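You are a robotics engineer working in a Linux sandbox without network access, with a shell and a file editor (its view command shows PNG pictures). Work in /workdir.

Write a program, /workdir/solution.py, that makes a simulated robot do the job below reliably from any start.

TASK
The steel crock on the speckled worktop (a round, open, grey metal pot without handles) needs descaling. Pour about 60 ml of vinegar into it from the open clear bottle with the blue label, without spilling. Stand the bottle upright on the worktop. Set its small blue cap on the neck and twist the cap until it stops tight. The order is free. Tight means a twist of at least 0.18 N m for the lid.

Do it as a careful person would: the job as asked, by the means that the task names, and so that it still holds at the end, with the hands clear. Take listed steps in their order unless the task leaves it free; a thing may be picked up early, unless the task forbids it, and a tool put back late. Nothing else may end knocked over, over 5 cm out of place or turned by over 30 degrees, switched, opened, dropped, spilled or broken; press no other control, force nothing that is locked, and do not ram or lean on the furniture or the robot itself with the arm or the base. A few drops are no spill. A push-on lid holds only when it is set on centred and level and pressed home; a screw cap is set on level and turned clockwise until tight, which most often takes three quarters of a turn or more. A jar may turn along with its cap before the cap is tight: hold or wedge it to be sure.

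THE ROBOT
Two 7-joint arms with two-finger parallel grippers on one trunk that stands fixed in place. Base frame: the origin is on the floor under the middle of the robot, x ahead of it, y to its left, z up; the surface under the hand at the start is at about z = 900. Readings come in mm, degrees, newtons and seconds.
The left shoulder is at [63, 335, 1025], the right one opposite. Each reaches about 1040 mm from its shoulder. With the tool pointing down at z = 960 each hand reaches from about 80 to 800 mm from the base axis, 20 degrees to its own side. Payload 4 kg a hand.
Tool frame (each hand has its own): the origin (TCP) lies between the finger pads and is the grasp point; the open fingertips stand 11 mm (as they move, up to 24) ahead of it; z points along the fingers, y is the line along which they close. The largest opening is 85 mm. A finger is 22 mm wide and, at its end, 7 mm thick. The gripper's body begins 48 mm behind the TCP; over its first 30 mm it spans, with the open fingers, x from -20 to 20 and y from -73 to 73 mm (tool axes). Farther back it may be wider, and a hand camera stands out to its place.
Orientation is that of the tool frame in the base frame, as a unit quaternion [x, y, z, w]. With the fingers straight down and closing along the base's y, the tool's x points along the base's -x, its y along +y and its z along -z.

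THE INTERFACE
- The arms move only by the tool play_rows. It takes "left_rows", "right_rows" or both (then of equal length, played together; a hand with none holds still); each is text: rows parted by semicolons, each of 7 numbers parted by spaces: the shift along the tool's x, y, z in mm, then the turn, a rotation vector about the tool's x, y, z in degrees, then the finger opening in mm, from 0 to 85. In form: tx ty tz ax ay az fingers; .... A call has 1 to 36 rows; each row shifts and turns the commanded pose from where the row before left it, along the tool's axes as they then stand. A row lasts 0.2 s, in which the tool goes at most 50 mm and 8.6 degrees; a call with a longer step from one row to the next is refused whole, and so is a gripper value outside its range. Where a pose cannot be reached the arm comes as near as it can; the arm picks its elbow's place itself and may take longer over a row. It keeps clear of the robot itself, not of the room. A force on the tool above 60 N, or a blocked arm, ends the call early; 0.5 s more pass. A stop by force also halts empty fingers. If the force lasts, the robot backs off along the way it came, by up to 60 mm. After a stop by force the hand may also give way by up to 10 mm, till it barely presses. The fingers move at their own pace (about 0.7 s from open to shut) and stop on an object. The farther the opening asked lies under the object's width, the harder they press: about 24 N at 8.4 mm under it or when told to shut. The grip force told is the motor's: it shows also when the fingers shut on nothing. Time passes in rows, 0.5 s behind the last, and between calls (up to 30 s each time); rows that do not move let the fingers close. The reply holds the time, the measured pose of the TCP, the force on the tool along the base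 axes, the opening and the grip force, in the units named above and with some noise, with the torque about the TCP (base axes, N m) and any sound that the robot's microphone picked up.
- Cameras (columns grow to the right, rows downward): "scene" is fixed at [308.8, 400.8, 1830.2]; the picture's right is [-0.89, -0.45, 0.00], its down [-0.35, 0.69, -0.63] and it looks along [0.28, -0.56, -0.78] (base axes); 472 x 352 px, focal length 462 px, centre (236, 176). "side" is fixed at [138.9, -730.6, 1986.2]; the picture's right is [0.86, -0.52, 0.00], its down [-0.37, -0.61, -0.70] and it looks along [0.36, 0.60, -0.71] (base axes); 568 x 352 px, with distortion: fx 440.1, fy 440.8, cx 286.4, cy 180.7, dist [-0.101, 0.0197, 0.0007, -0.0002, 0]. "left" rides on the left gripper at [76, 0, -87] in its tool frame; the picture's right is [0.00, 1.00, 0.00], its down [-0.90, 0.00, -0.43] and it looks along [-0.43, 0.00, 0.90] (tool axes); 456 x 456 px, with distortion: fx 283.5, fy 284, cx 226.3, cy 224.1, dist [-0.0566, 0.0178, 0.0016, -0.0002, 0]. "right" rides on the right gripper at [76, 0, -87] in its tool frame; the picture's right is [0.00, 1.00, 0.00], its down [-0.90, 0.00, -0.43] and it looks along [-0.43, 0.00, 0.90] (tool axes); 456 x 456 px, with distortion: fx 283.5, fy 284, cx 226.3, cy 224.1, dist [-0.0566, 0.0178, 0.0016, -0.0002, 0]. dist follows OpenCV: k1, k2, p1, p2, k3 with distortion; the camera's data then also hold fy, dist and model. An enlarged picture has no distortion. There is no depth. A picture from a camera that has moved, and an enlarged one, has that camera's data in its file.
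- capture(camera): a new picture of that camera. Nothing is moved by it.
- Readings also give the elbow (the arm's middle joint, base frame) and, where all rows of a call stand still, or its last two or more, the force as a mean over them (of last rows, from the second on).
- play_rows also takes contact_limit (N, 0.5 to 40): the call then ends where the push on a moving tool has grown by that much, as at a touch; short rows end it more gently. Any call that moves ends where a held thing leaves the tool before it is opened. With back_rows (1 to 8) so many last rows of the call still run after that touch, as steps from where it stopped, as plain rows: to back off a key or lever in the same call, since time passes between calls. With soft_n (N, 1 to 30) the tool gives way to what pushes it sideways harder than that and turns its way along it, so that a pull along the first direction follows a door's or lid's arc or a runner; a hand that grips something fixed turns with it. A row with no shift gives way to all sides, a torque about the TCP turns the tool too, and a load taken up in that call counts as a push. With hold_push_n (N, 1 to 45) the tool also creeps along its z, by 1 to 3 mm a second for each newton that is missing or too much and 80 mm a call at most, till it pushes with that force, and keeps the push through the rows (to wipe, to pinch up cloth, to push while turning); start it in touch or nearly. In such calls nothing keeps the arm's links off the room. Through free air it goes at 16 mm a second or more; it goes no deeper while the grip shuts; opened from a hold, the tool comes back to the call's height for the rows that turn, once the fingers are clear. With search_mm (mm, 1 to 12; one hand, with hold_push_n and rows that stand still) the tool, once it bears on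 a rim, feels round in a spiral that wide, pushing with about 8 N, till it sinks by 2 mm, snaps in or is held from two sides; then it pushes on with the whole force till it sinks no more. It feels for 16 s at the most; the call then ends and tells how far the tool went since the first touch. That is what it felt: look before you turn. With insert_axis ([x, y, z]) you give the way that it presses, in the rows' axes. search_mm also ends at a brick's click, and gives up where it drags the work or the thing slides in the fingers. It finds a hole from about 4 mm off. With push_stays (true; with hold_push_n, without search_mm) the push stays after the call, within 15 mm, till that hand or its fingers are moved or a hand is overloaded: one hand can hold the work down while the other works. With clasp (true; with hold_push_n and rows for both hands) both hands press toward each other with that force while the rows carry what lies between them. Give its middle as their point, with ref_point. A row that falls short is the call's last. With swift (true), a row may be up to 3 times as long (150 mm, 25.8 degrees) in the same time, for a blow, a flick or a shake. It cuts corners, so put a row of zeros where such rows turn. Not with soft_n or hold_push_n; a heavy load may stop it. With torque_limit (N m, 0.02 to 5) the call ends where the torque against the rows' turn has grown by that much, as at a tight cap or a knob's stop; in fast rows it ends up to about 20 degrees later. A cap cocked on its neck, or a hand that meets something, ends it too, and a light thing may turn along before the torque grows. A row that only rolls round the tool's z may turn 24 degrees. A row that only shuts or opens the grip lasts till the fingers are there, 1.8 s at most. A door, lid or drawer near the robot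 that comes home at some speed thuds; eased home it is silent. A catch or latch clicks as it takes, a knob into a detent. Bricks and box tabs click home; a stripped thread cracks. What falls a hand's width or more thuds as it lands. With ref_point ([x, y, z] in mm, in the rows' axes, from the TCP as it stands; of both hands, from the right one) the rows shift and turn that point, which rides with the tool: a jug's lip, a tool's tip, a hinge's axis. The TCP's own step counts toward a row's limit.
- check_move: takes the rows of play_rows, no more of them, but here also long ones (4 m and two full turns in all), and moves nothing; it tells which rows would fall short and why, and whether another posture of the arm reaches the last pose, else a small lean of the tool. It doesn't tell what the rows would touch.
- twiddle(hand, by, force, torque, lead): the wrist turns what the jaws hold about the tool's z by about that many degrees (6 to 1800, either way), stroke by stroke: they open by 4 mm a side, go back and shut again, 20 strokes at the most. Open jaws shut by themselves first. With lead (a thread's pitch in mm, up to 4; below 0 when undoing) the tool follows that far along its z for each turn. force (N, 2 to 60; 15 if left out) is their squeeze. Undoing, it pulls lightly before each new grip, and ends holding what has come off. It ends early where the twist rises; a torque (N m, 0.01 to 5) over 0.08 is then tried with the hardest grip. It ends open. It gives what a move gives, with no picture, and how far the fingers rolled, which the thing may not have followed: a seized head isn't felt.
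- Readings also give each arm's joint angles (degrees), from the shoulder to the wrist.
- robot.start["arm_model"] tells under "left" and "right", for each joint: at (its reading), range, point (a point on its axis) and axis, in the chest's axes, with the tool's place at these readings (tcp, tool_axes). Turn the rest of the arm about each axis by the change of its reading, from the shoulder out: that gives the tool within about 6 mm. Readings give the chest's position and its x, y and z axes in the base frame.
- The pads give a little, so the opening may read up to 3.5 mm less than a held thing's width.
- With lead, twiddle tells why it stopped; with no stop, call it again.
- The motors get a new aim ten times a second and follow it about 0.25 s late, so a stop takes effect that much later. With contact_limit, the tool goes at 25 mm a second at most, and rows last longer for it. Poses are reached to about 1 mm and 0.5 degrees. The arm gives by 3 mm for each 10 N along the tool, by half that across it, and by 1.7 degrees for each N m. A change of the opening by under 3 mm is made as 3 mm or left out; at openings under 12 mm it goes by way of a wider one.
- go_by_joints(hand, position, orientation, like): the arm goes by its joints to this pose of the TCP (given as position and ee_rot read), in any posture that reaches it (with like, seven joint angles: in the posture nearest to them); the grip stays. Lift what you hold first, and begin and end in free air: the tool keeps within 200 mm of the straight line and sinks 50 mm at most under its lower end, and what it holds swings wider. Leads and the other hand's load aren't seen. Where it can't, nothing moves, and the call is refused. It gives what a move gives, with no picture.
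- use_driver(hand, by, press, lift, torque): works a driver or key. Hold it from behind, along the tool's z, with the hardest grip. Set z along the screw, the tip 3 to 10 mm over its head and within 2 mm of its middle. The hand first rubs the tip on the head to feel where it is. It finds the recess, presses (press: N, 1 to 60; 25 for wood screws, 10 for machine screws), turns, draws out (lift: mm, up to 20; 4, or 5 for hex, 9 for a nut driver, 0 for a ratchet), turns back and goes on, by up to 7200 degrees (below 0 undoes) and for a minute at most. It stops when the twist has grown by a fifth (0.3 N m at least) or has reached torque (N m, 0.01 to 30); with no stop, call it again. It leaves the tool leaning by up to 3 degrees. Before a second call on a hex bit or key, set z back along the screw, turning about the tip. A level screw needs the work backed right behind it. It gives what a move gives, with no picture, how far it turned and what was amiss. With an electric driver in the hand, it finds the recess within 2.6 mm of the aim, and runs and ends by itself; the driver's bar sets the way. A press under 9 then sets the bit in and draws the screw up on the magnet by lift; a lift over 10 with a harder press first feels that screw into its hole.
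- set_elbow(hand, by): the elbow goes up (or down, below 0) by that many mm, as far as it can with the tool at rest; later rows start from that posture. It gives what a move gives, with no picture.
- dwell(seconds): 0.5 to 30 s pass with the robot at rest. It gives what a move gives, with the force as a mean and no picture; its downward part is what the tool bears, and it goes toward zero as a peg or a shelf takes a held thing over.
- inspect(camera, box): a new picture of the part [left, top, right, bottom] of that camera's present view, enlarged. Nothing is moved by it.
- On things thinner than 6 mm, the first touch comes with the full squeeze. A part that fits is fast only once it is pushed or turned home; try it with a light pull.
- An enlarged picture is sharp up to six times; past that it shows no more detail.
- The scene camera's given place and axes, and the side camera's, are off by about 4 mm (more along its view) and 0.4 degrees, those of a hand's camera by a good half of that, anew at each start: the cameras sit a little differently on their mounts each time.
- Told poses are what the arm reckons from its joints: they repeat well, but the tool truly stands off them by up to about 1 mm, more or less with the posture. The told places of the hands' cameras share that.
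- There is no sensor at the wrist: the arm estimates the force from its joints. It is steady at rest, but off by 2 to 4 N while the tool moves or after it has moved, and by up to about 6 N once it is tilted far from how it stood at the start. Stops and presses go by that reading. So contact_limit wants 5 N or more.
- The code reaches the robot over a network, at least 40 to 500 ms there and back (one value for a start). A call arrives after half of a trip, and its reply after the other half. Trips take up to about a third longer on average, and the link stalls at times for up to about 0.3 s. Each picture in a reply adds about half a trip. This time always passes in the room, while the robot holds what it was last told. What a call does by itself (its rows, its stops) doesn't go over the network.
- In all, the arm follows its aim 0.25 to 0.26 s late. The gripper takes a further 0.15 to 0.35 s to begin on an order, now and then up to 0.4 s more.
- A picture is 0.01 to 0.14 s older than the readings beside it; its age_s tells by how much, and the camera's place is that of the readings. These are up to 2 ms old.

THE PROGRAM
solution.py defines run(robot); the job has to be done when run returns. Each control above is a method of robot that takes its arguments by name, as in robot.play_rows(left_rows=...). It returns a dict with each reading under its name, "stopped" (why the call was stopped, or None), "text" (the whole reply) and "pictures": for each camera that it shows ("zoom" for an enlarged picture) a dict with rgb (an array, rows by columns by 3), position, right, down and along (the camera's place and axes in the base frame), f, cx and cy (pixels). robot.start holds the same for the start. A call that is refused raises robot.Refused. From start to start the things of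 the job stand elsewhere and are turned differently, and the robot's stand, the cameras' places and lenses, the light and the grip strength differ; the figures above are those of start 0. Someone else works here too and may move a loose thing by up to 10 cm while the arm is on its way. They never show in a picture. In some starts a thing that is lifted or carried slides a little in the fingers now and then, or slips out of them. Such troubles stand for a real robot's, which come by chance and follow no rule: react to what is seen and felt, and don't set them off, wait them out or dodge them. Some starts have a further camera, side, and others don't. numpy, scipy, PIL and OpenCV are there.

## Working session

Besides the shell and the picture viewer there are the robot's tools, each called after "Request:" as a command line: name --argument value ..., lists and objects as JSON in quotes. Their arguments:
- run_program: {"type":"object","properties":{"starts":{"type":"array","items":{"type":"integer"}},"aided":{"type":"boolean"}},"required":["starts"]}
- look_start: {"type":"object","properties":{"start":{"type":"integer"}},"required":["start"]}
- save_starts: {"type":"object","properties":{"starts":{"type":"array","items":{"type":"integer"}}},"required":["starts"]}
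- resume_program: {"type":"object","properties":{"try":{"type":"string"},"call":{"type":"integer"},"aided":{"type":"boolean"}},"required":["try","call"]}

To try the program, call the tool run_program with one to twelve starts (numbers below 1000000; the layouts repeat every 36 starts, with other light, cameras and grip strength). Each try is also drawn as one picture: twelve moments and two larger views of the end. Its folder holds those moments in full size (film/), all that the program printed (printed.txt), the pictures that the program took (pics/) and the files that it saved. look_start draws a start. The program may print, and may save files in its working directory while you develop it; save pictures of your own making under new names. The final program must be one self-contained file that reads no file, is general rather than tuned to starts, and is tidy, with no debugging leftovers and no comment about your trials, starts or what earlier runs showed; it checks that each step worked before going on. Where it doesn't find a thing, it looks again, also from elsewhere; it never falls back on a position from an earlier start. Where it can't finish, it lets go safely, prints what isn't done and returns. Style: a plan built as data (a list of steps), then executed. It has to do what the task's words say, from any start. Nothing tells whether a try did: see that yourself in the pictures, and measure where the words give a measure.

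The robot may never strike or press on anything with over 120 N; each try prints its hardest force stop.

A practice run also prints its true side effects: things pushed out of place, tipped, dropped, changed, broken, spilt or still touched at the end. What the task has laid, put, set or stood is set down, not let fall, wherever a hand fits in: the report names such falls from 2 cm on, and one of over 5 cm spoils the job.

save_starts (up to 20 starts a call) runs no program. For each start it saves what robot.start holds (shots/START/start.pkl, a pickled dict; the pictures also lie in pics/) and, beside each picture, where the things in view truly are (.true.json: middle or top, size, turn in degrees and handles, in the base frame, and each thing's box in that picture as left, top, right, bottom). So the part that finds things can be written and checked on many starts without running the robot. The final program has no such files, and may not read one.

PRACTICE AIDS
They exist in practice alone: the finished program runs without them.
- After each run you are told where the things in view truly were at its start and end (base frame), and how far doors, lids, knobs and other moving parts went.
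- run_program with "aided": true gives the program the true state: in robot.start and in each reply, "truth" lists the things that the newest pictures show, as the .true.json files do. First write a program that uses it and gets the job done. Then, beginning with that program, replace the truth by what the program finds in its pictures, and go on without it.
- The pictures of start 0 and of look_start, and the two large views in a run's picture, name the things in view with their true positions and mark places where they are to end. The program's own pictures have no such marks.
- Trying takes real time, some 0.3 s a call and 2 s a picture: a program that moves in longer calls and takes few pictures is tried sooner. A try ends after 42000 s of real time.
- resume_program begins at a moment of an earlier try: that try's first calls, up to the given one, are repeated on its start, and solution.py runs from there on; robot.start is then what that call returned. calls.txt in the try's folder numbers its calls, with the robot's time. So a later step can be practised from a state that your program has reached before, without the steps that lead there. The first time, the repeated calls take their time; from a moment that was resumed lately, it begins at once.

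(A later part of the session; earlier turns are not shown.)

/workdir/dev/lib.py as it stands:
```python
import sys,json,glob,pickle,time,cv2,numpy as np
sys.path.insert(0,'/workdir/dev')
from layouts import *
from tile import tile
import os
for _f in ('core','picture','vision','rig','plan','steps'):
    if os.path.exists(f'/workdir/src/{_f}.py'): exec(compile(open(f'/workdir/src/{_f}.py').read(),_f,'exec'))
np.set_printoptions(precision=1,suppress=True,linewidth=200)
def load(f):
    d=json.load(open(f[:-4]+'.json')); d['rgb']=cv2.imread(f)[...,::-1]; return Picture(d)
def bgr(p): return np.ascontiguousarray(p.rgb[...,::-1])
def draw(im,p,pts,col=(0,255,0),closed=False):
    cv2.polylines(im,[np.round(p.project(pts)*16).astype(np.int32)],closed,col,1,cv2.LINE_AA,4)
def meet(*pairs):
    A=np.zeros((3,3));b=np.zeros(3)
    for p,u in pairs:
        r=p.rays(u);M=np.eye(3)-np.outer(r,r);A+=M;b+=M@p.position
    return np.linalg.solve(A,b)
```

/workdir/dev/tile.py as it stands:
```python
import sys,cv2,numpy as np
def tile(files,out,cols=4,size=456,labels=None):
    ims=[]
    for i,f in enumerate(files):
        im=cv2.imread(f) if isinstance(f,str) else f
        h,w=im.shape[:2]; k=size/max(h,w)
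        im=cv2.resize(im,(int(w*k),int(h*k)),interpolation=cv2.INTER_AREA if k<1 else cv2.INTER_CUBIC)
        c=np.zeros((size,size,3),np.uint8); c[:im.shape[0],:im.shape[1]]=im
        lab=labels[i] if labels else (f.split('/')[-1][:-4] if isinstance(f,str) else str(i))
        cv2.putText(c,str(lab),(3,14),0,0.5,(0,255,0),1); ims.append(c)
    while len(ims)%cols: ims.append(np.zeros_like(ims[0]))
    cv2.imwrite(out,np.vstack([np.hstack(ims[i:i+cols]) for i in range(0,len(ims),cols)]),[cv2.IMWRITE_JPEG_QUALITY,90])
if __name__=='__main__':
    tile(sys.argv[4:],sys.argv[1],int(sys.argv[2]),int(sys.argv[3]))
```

View /workdir/v/a.png

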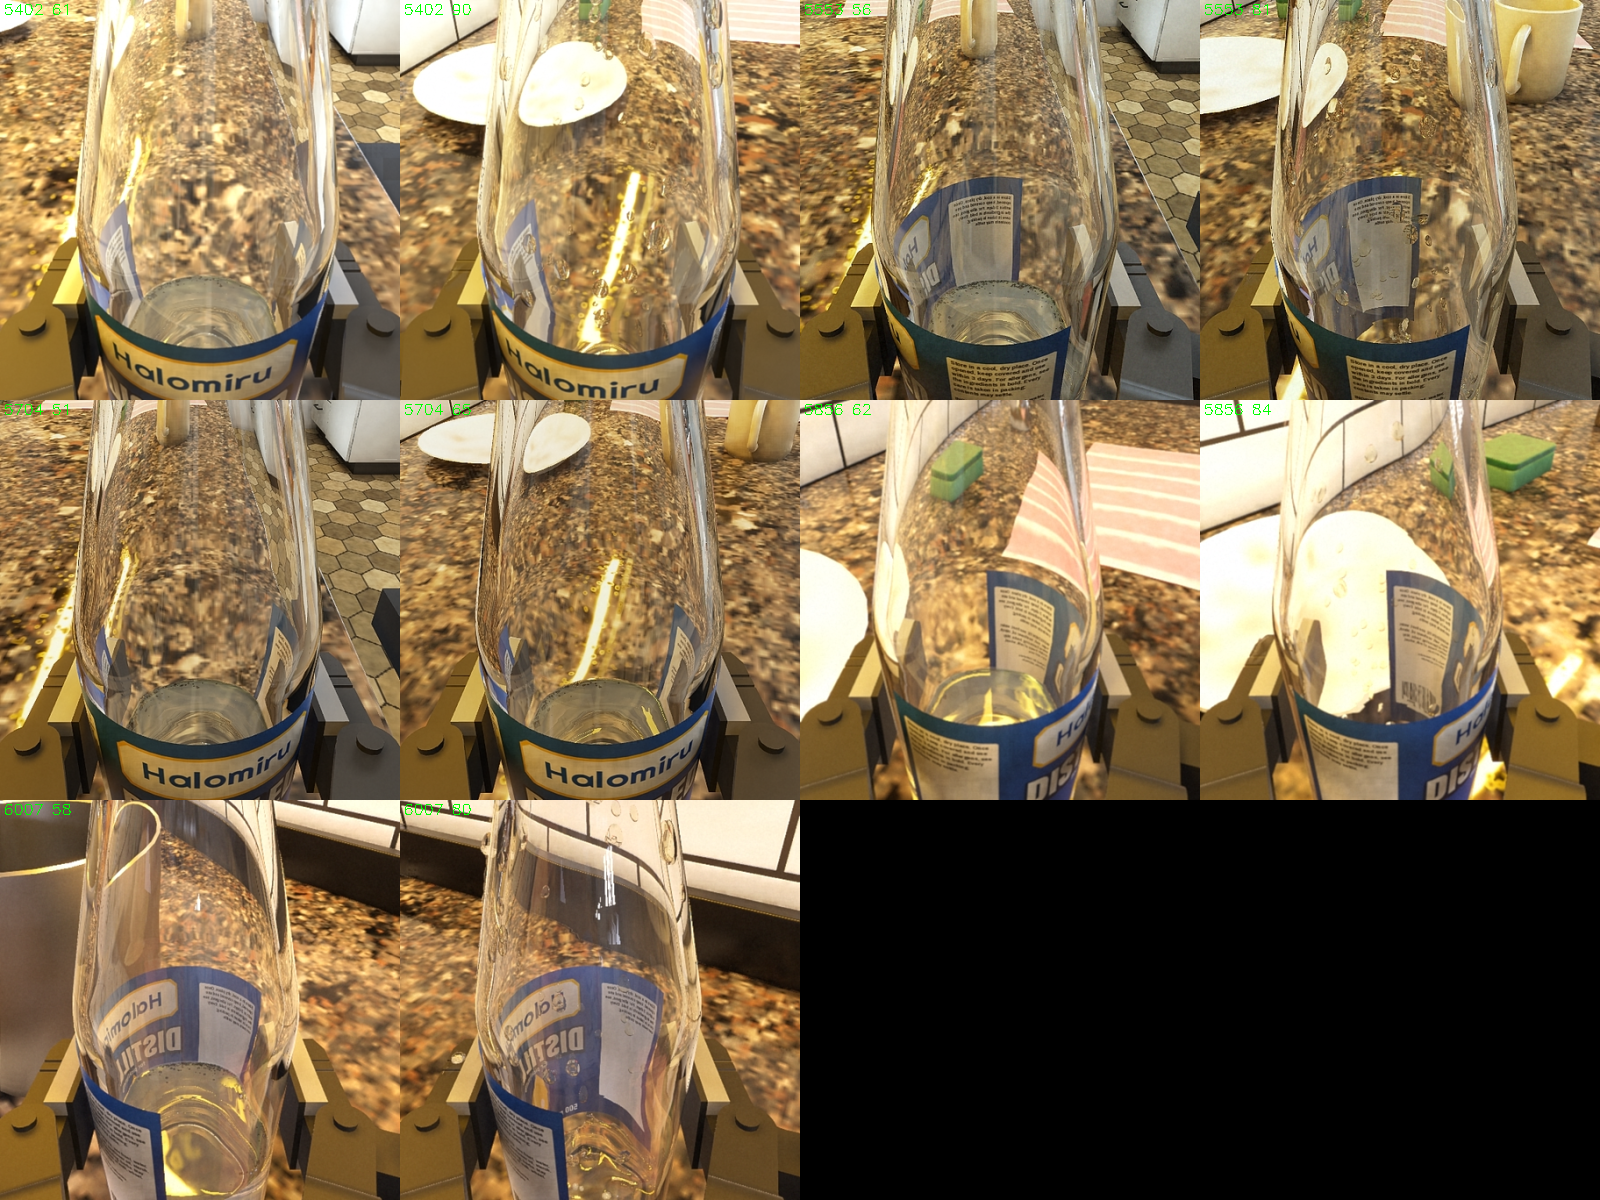

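```bash
cd /workdir; for d in runs/028*; do echo $d; cat $d/printed.txt; done; cat dev/lv.py; wc solution.py
```

```text
runs/028_start5402
Done.
runs/028_start5553
Done.
runs/028_start5704
carry the bottle to the crock: the crock stands elsewhere now
Done.
runs/028_start5856
Done.
runs/028_start6007
Done.
from lib import *
# holder close-ups of the bottle: first two and those right after the pour
ims=[];labs=[]
for run in sorted(glob.glob(f'/workdir/runs/{sys.argv[1]}_*')):
    calls=[l.split() for l in open(run+'/calls.txt') if l[0].isdigit()]
    fs=[]
    for f in sorted(glob.glob(run+'/pics/*_zoom.json')):
        d=json.load(open(f))
        if -0.7<d['along'][2]<-0.45 and 450<d['f']<760 and d['position'][2]<1250 and d['cy']>100: fs.append((int(f[-13:-10]),d['f'],f[:-5]+'.png'))
    fs=[f for f in fs if abs(f[1]-np.median([g[1] for g in fs]))<40]
    n=[f[0] for f in fs]; gaps=np.diff(n)
    print(run[-13:],n)
    k=int(np.argmax(gaps>=9)) if (gaps>=9).any() else len(fs)-2
    for j in 1,min(k+2,len(fs)-1):
        p=load(fs[j][2]); ims.append(bgr(p)); labs.append(f'{run[-4:]} {fs[j][0]}')
tile(ims,'/workdir/v/a.png',4,400,labs)
 1607  9390 79624 solution.py
```

```bash
cd /workdir; python dev/m1.py 028_start5704 v/b.png 3 69,87,88 450 2>&1 | tail -3; cat dev/m1.py; ls runs/028_start5704; ls runs/028_start5704/pics | grep -E "^0(8[0-9]|9[0-3])" | grep png
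```

```text
import sys; sys.path.insert(0,'dev')
from tile import tile
run=sys.argv[1]; ids=sys.argv[4].split(',')
import glob
files=[glob.glob(f'runs/{run}/pics/{int(i):03d}_*.png')[0] for i in ids]
tile(files,sys.argv[2],int(sys.argv[3]),int(sys.argv[5]) if len(sys.argv)>5 else 380,ids)
calls.txt
film
film.png
pics
printed.txt
solution.py
087_zoom.png
088_zoom.png
091_zoom.png
093_zoom.png
```

View /workdir/v/b.png

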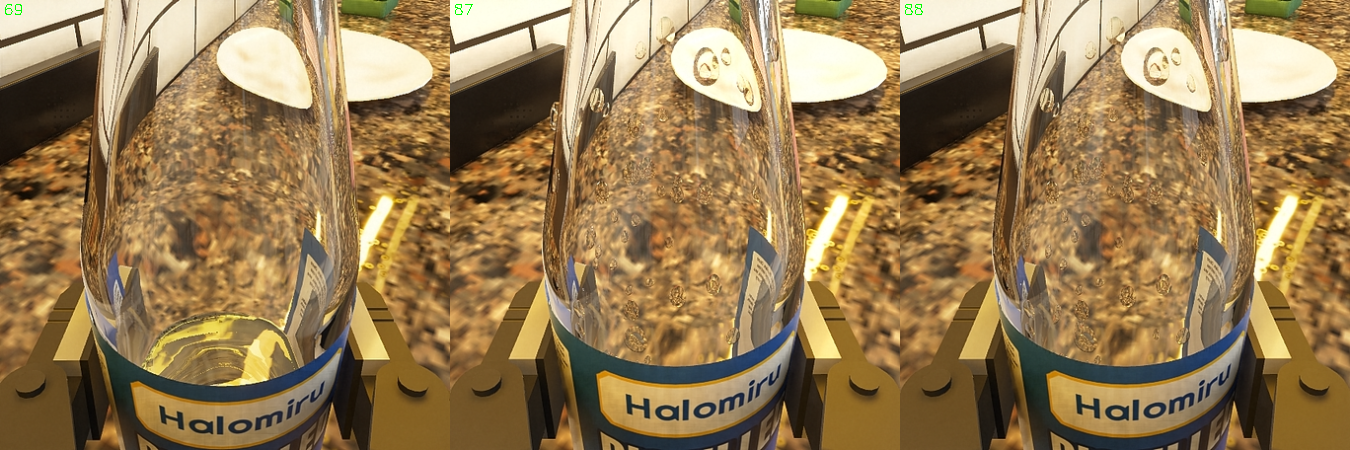

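Request:
run_program --starts '[5478,5629,5781,5932,6083]'

```text
start 5478: the program ran to its end; ended at 253 s after 118 calls; force stops 0; side effects: none; picture: runs/029_start5478/film.png
truly, at the start (base frame, mm): condiment bottle middle [666.0, -55.0, 993.0], turned -133.0 degrees; steel crock middle [793.0, -13.0, 962.0], turned -169.0 degrees; right kitchen unit worktop top [580.0, -568.0, 900.0], turned -90.0 degrees; mug middle [423.0, -371.0, 944.0], turned 79.0 degrees; lid middle [580.0, -30.0, 909.0], turned -90.0 degrees; tumbler middle [680.0, -153.0, 1558.0], turned 172.0 degrees
truly, at the end (base frame, mm): condiment bottle middle [460.0, -231.0, 993.0], turned 166.0 degrees; steel crock middle [793.0, -13.0, 962.0], turned -169.0 degrees; lid middle [460.0, -231.0, 1080.0], turned -35.0 degrees; mug middle [423.0, -371.0, 944.0], turned 79.0 degrees
truly, parts that move: tap spout turns from 0 (shut) to 60 (open) degrees: 0 at the start, 0 to 0 on the way, 0 at the end; tap lever turns from 0 (shut) to 40 (open) degrees: 0 at the start, 0 to 0 on the way, 0 at the end
Done.

start 5629: the program ran to its end; ended at 225 s after 128 calls; force stops 0; side effects: none; picture: runs/029_start5629/film.png
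truly, at the start (base frame, mm): condiment bottle middle [652.0, -198.0, 993.0], turned 42.0 degrees; steel crock middle [815.0, 116.0, 962.0], turned 68.0 degrees; right kitchen unit worktop top [630.0, -568.0, 900.0], turned -90.0 degrees; mug middle [473.0, -311.0, 944.0], turned 79.0 degrees
truly, at the end (base frame, mm): condiment bottle middle [476.0, 21.0, 993.0], turned 13.0 degrees; steel crock middle [815.0, 116.0, 962.0], turned 68.0 degrees; right kitchen unit worktop top [630.0, -568.0, 900.0], turned -90.0 degrees; lid middle [476.0, 21.0, 1080.0], turned 29.0 degrees; mug middle [473.0, -311.0, 944.0], turned 79.0 degrees; dishwasher program dial middle [333.0, -155.0, 777.0], turned to 0.0 degrees (shut 0.0, open 240.0)
truly, parts that move: dishwasher program dial turns from 0 (shut) to 240 (open) degrees: 0 at the start, 0 to 0 on the way, 0 at the end
Done.

start 5781: the program ran to its end; ended at 257 s after 130 calls; force stops 0; side effects: none; picture: runs/029_start5781/film.png
truly, at the start (base frame, mm): condiment bottle middle [355.0, -64.0, 993.0], turned -133.0 degrees; steel crock middle [806.0, -14.0, 962.0], turned 122.0 degrees; right kitchen unit worktop top [630.0, -618.0, 900.0], turned -90.0 degrees; mug middle [473.0, -409.0, 944.0], turned 79.0 degrees; lid middle [630.0, -80.0, 909.0], turned -90.0 degrees
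truly, at the end (base frame, mm): condiment bottle middle [519.0, -228.0, 993.0], turned -86.0 degrees; steel crock middle [806.0, -14.0, 962.0], turned 122.0 degrees; right kitchen unit worktop top [630.0, -618.0, 900.0], turned -90.0 degrees; lid middle [519.0, -228.0, 1080.0], turned -33.0 degrees; mug middle [473.0, -409.0, 944.0], turned 79.0 degrees
truly, parts that move: dishwasher program dial turns from 0 (shut) to 240 (open) degrees: 0 at the start, 0 to 0 on the way, 0 at the end
Done.

start 5932: the program ran to its end; ended at 266 s after 131 calls; force stops 0; side effects: none; picture: runs/029_start5932/film.png
truly, at the start (base frame, mm): condiment bottle middle [640.0, -27.0, 993.0], turned -69.0 degrees; steel crock middle [861.0, 195.0, 962.0], turned -15.0 degrees
truly, at the end (base frame, mm): condiment bottle middle [552.0, -125.0, 993.0], turned -90.0 degrees; steel crock middle [861.0, 195.0, 962.0], turned -15.0 degrees; lid middle [552.0, -125.0, 1080.0], turned -36.0 degrees; mug middle [523.0, -479.0, 944.0], turned 79.0 degrees
Done.

start 6083: the program ran to its end; ended at 315 s after 145 calls; force stops 0; side effects: none; picture: runs/029_start6083/film.png
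truly, at the start (base frame, mm): condiment bottle middle [398.0, 60.0, 993.0], turned 26.0 degrees; steel crock middle [854.0, 33.0, 962.0], turned 177.0 degrees; lid middle [630.0, -30.0, 909.0], turned -90.0 degrees; mug middle [473.0, -387.0, 944.0], turned 79.0 degrees
truly, at the end (base frame, mm): condiment bottle middle [477.0, 117.0, 993.0], turned -31.0 degrees; steel crock middle [854.0, 33.0, 962.0], turned 177.0 degrees; right kitchen unit worktop top [630.0, -568.0, 900.0], turned -90.0 degrees; lid middle [477.0, 117.0, 1080.0], turned 2.0 degrees; dishwasher program dial middle [333.0, -155.0, 777.0], turned to 0.0 degrees (shut 0.0, open 240.0)
truly, parts that move: tap spout turns from 0 (shut) to 60 (open) degrees: 0 at the start, 0 to 0 on the way, 0 at the end; dishwasher program dial turns from 0 (shut) to 240 (open) degrees: 0 at the start, 0 to 0 on the way, 0 at the end; tap lever turns from 0 (shut) to 40 (open) degrees: 0 at the start, 0 to 0 on the way, 0 at the end
Done.
```

```bash
cd /workdir; for d in runs/029*; do echo $d; cat $d/printed.txt; done; cd dev; python lv.py 029; cd ..; cmp solution.py bak/final_v2.py && echo same; tail -25 runs/029_start6083/calls.txt
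```

```text
runs/029_start5478
Done.
runs/029_start5629
Done.
runs/029_start5781
Done.
runs/029_start5932
Done.
runs/029_start6083
Done.
029_start5478 [47, 49, 52, 56, 72, 73, 76, 79]
029_start5629 [51, 53, 55, 59, 63, 78, 79, 82, 84]
029_start5781 [54, 56, 58, 63, 67, 71, 86, 87, 90, 92]
029_start5932 [53, 55, 57, 62, 66, 81, 82, 85, 87, 90]
029_start6083 [75, 77, 79, 83, 87, 90, 105, 106, 109, 111]
same
121 259.9 s play_rows
122 261.1 s play_rows
123 262.7 s play_rows
124 266.7 s play_rows
125 268.1 s play_rows
126 272.1 s play_rows
127 274.2 s play_rows
128 279.8 s play_rows
129 281.4 s play_rows
130 285.2 s play_rows
131 287.1 s play_rows
132 288.8 s play_rows
133 290.1 s play_rows
134 291.5 s play_rows
135 293.4 s play_rows
136 294.6 s play_rows
137 296.0 s play_rows
138 297.0 s play_rows
139 298.5 s play_rows
140 302.5 s play_rows
141 304.6 s play_rows
142 309.1 s play_rows
143 310.7 s play_rows
144 314.6 s play_rows
145 314.9 s inspect
```

View /workdir/v/a.png

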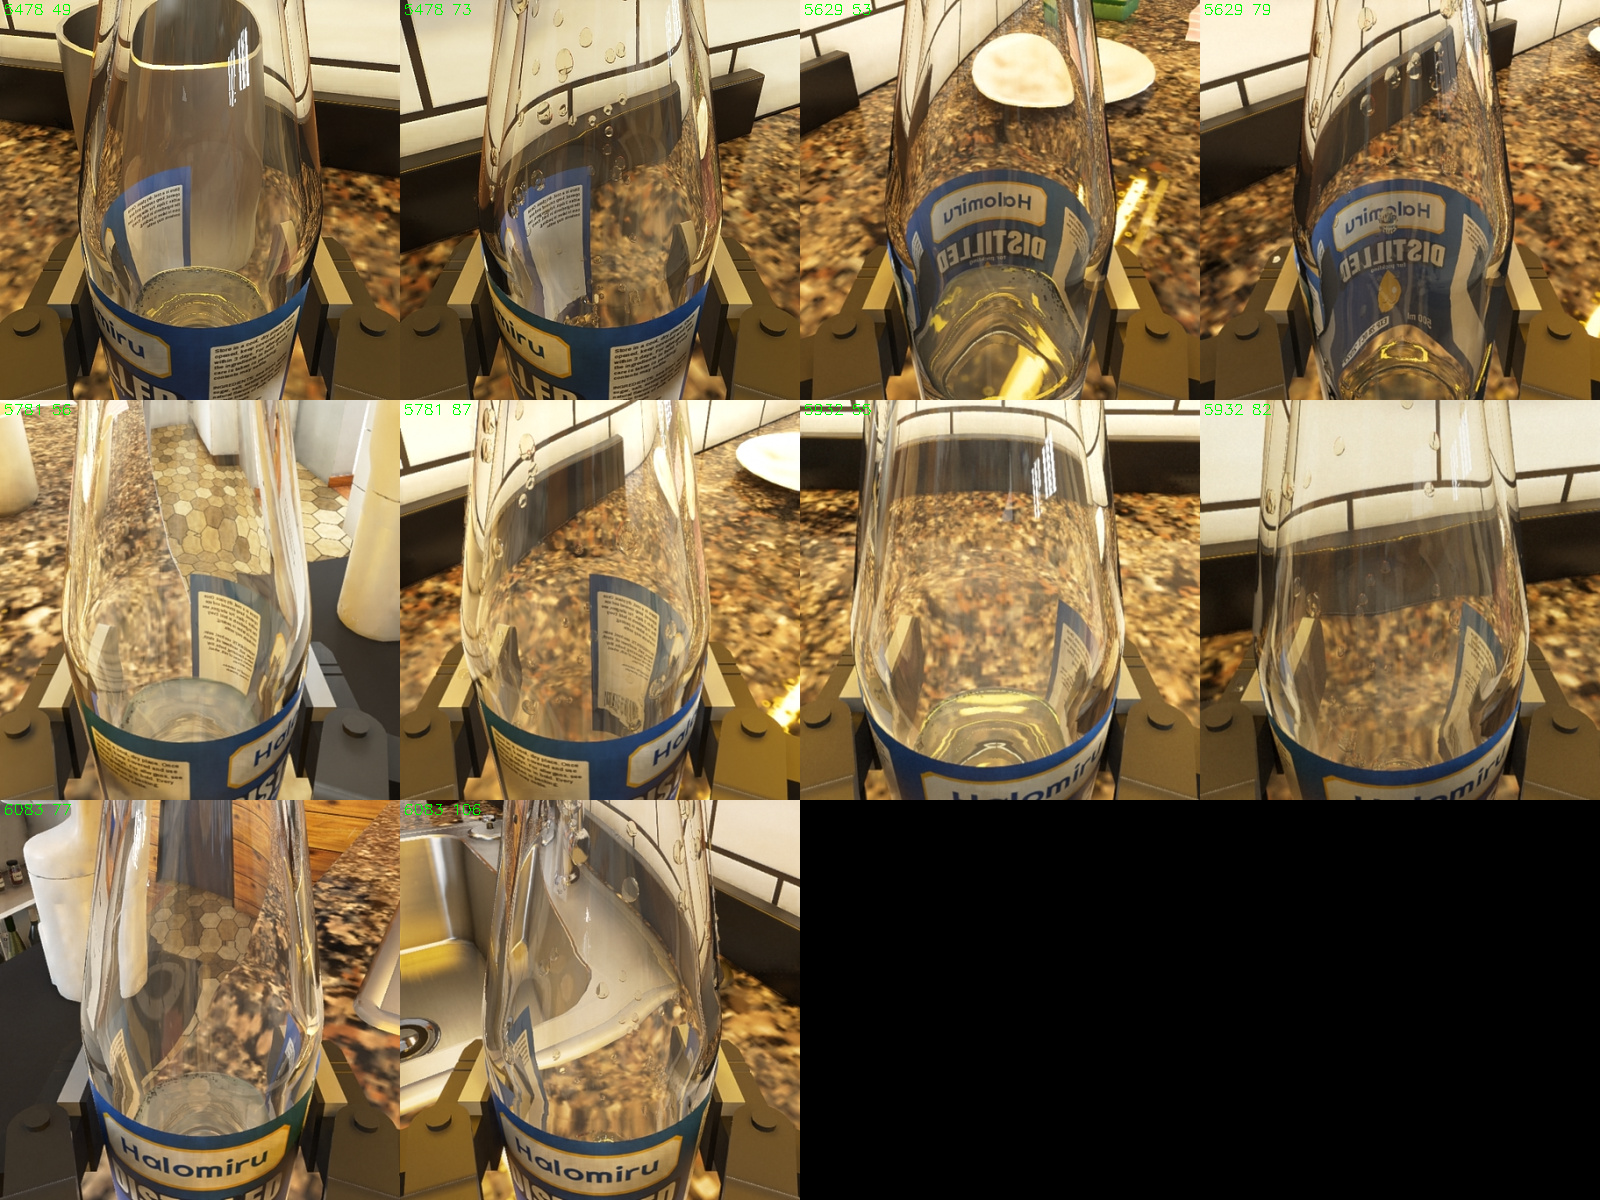

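```bash
cd /workdir; python - <<'E'
from PIL import Image
import glob
fs=sorted(glob.glob('runs/029_*/film.png'))
ims=[Image.open(f) for f in fs]
print([i.size for i in ims])
print(sorted(glob.glob('runs/029_start5478/film/*')))
E
grep -nE "open\(|pickle|imwrite|imread|truth|np\.save|np\.load|import " solution.py; grep -niE "#.*(start [0-9]|trial|run [0-9]|earlier|debug)" solution.py; python -m py_compile solution.py && echo ok; grep -n "print(" solution.py
```

```text
[(1280, 1000), (1280, 1000), (1280, 1000), (1280, 1000), (1280, 1000)]
['runs/029_start5478/film/00_0s.png', 'runs/029_start5478/film/01_18s.png', 'runs/029_start5478/film/02_37s.png', 'runs/029_start5478/film/03_50s.png', 'runs/029_start5478/film/04_68s.png', 'runs/029_start5478/film/05_92s.png', 'runs/029_start5478/film/06_115s.png', 'runs/029_start5478/film/07_142s.png', 'runs/029_start5478/film/08_171s.png', 'runs/029_start5478/film/09_190s.png', 'runs/029_start5478/film/10_226s.png', 'runs/029_start5478/film/11_253s.png']
8:from collections import Counter, namedtuple
9:from functools import cached_property, partial
11:import cv2
12:import numpy as np
13:from scipy import ndimage
14:from scipy.spatial.transform import Rotation
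ok
1595:            print(f"{step.name}: {failure}")
1601:        print("Done.")
1606:        print(f"letting go: {failure}")
1607:    print("Not done:", "; ".join(names[reached:]))
```

View /workdir/runs/029_start6083/film.png

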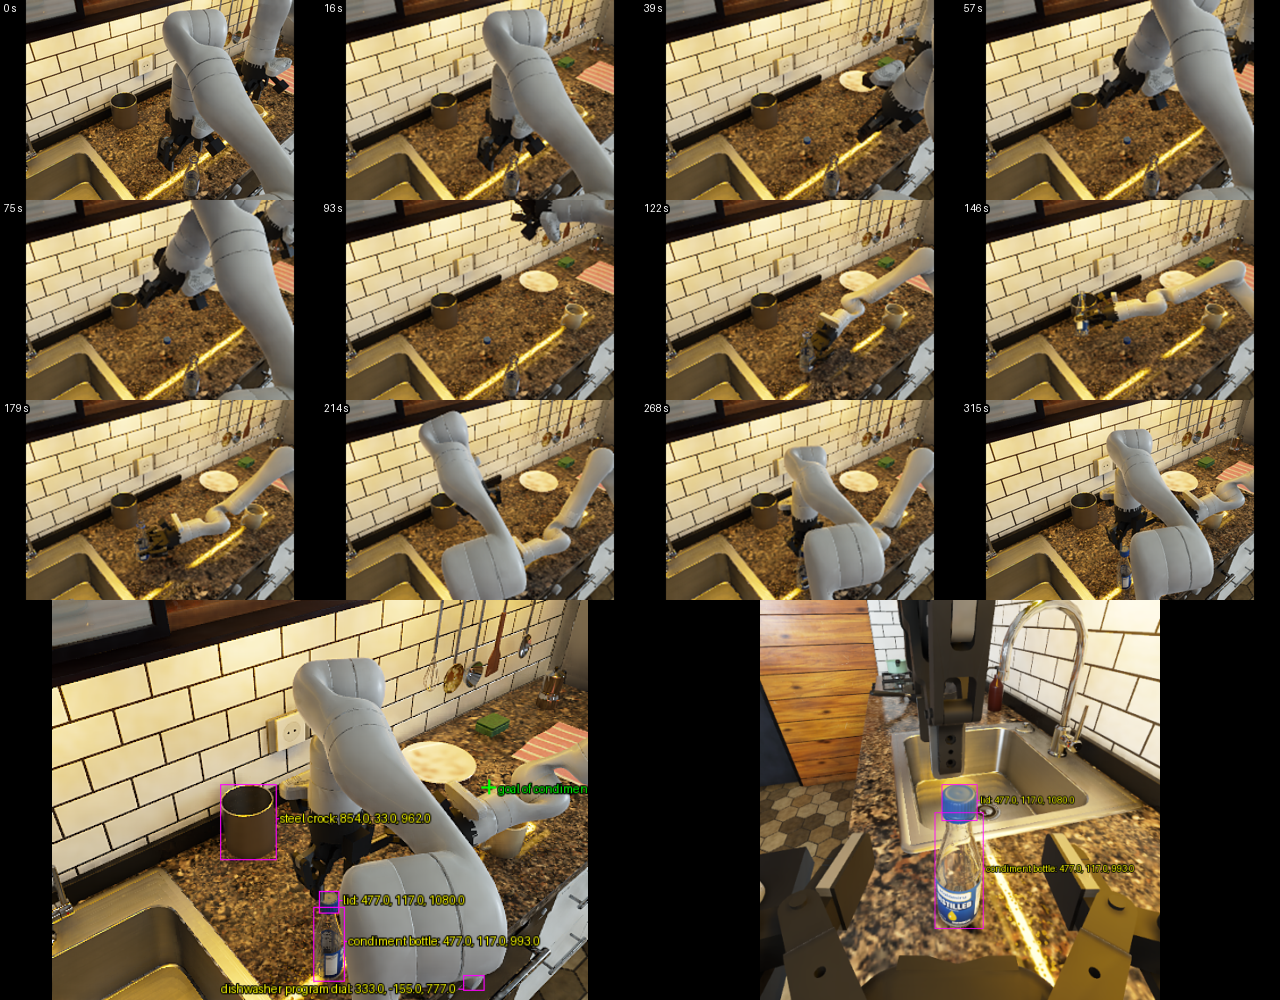

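```bash
cd /workdir; grep -rl -i goal start0 shots/*/pics/*.true.json 2>/dev/null | head -3; python - <<'E'
import json,glob,numpy as np
f=sorted(glob.glob('/workdir/runs/029_start6083/pics/*scene.json'))
print(f[:1])
d=json.load(open(f[0]))
P=np.array([630,-568,900.])-np.array(d['position'])
u=d['cx']+d['f']*P@d['right']/(P@d['along']); v=d['cy']+d['f']*P@d['down']/(P@d['along'])
from PIL import Image
w,h=Image.open(f[0][:-5]+'.png').size
print(w,h,u,v,'-> film px',52+u*536/w,600+v*400/h)
E
```

```text
['/workdir/runs/029_start6083/pics/000_scene.json']
472 352 385.2008377236905 164.40063173108638 -> film px 489.43145978791966 786.8188996944164
```

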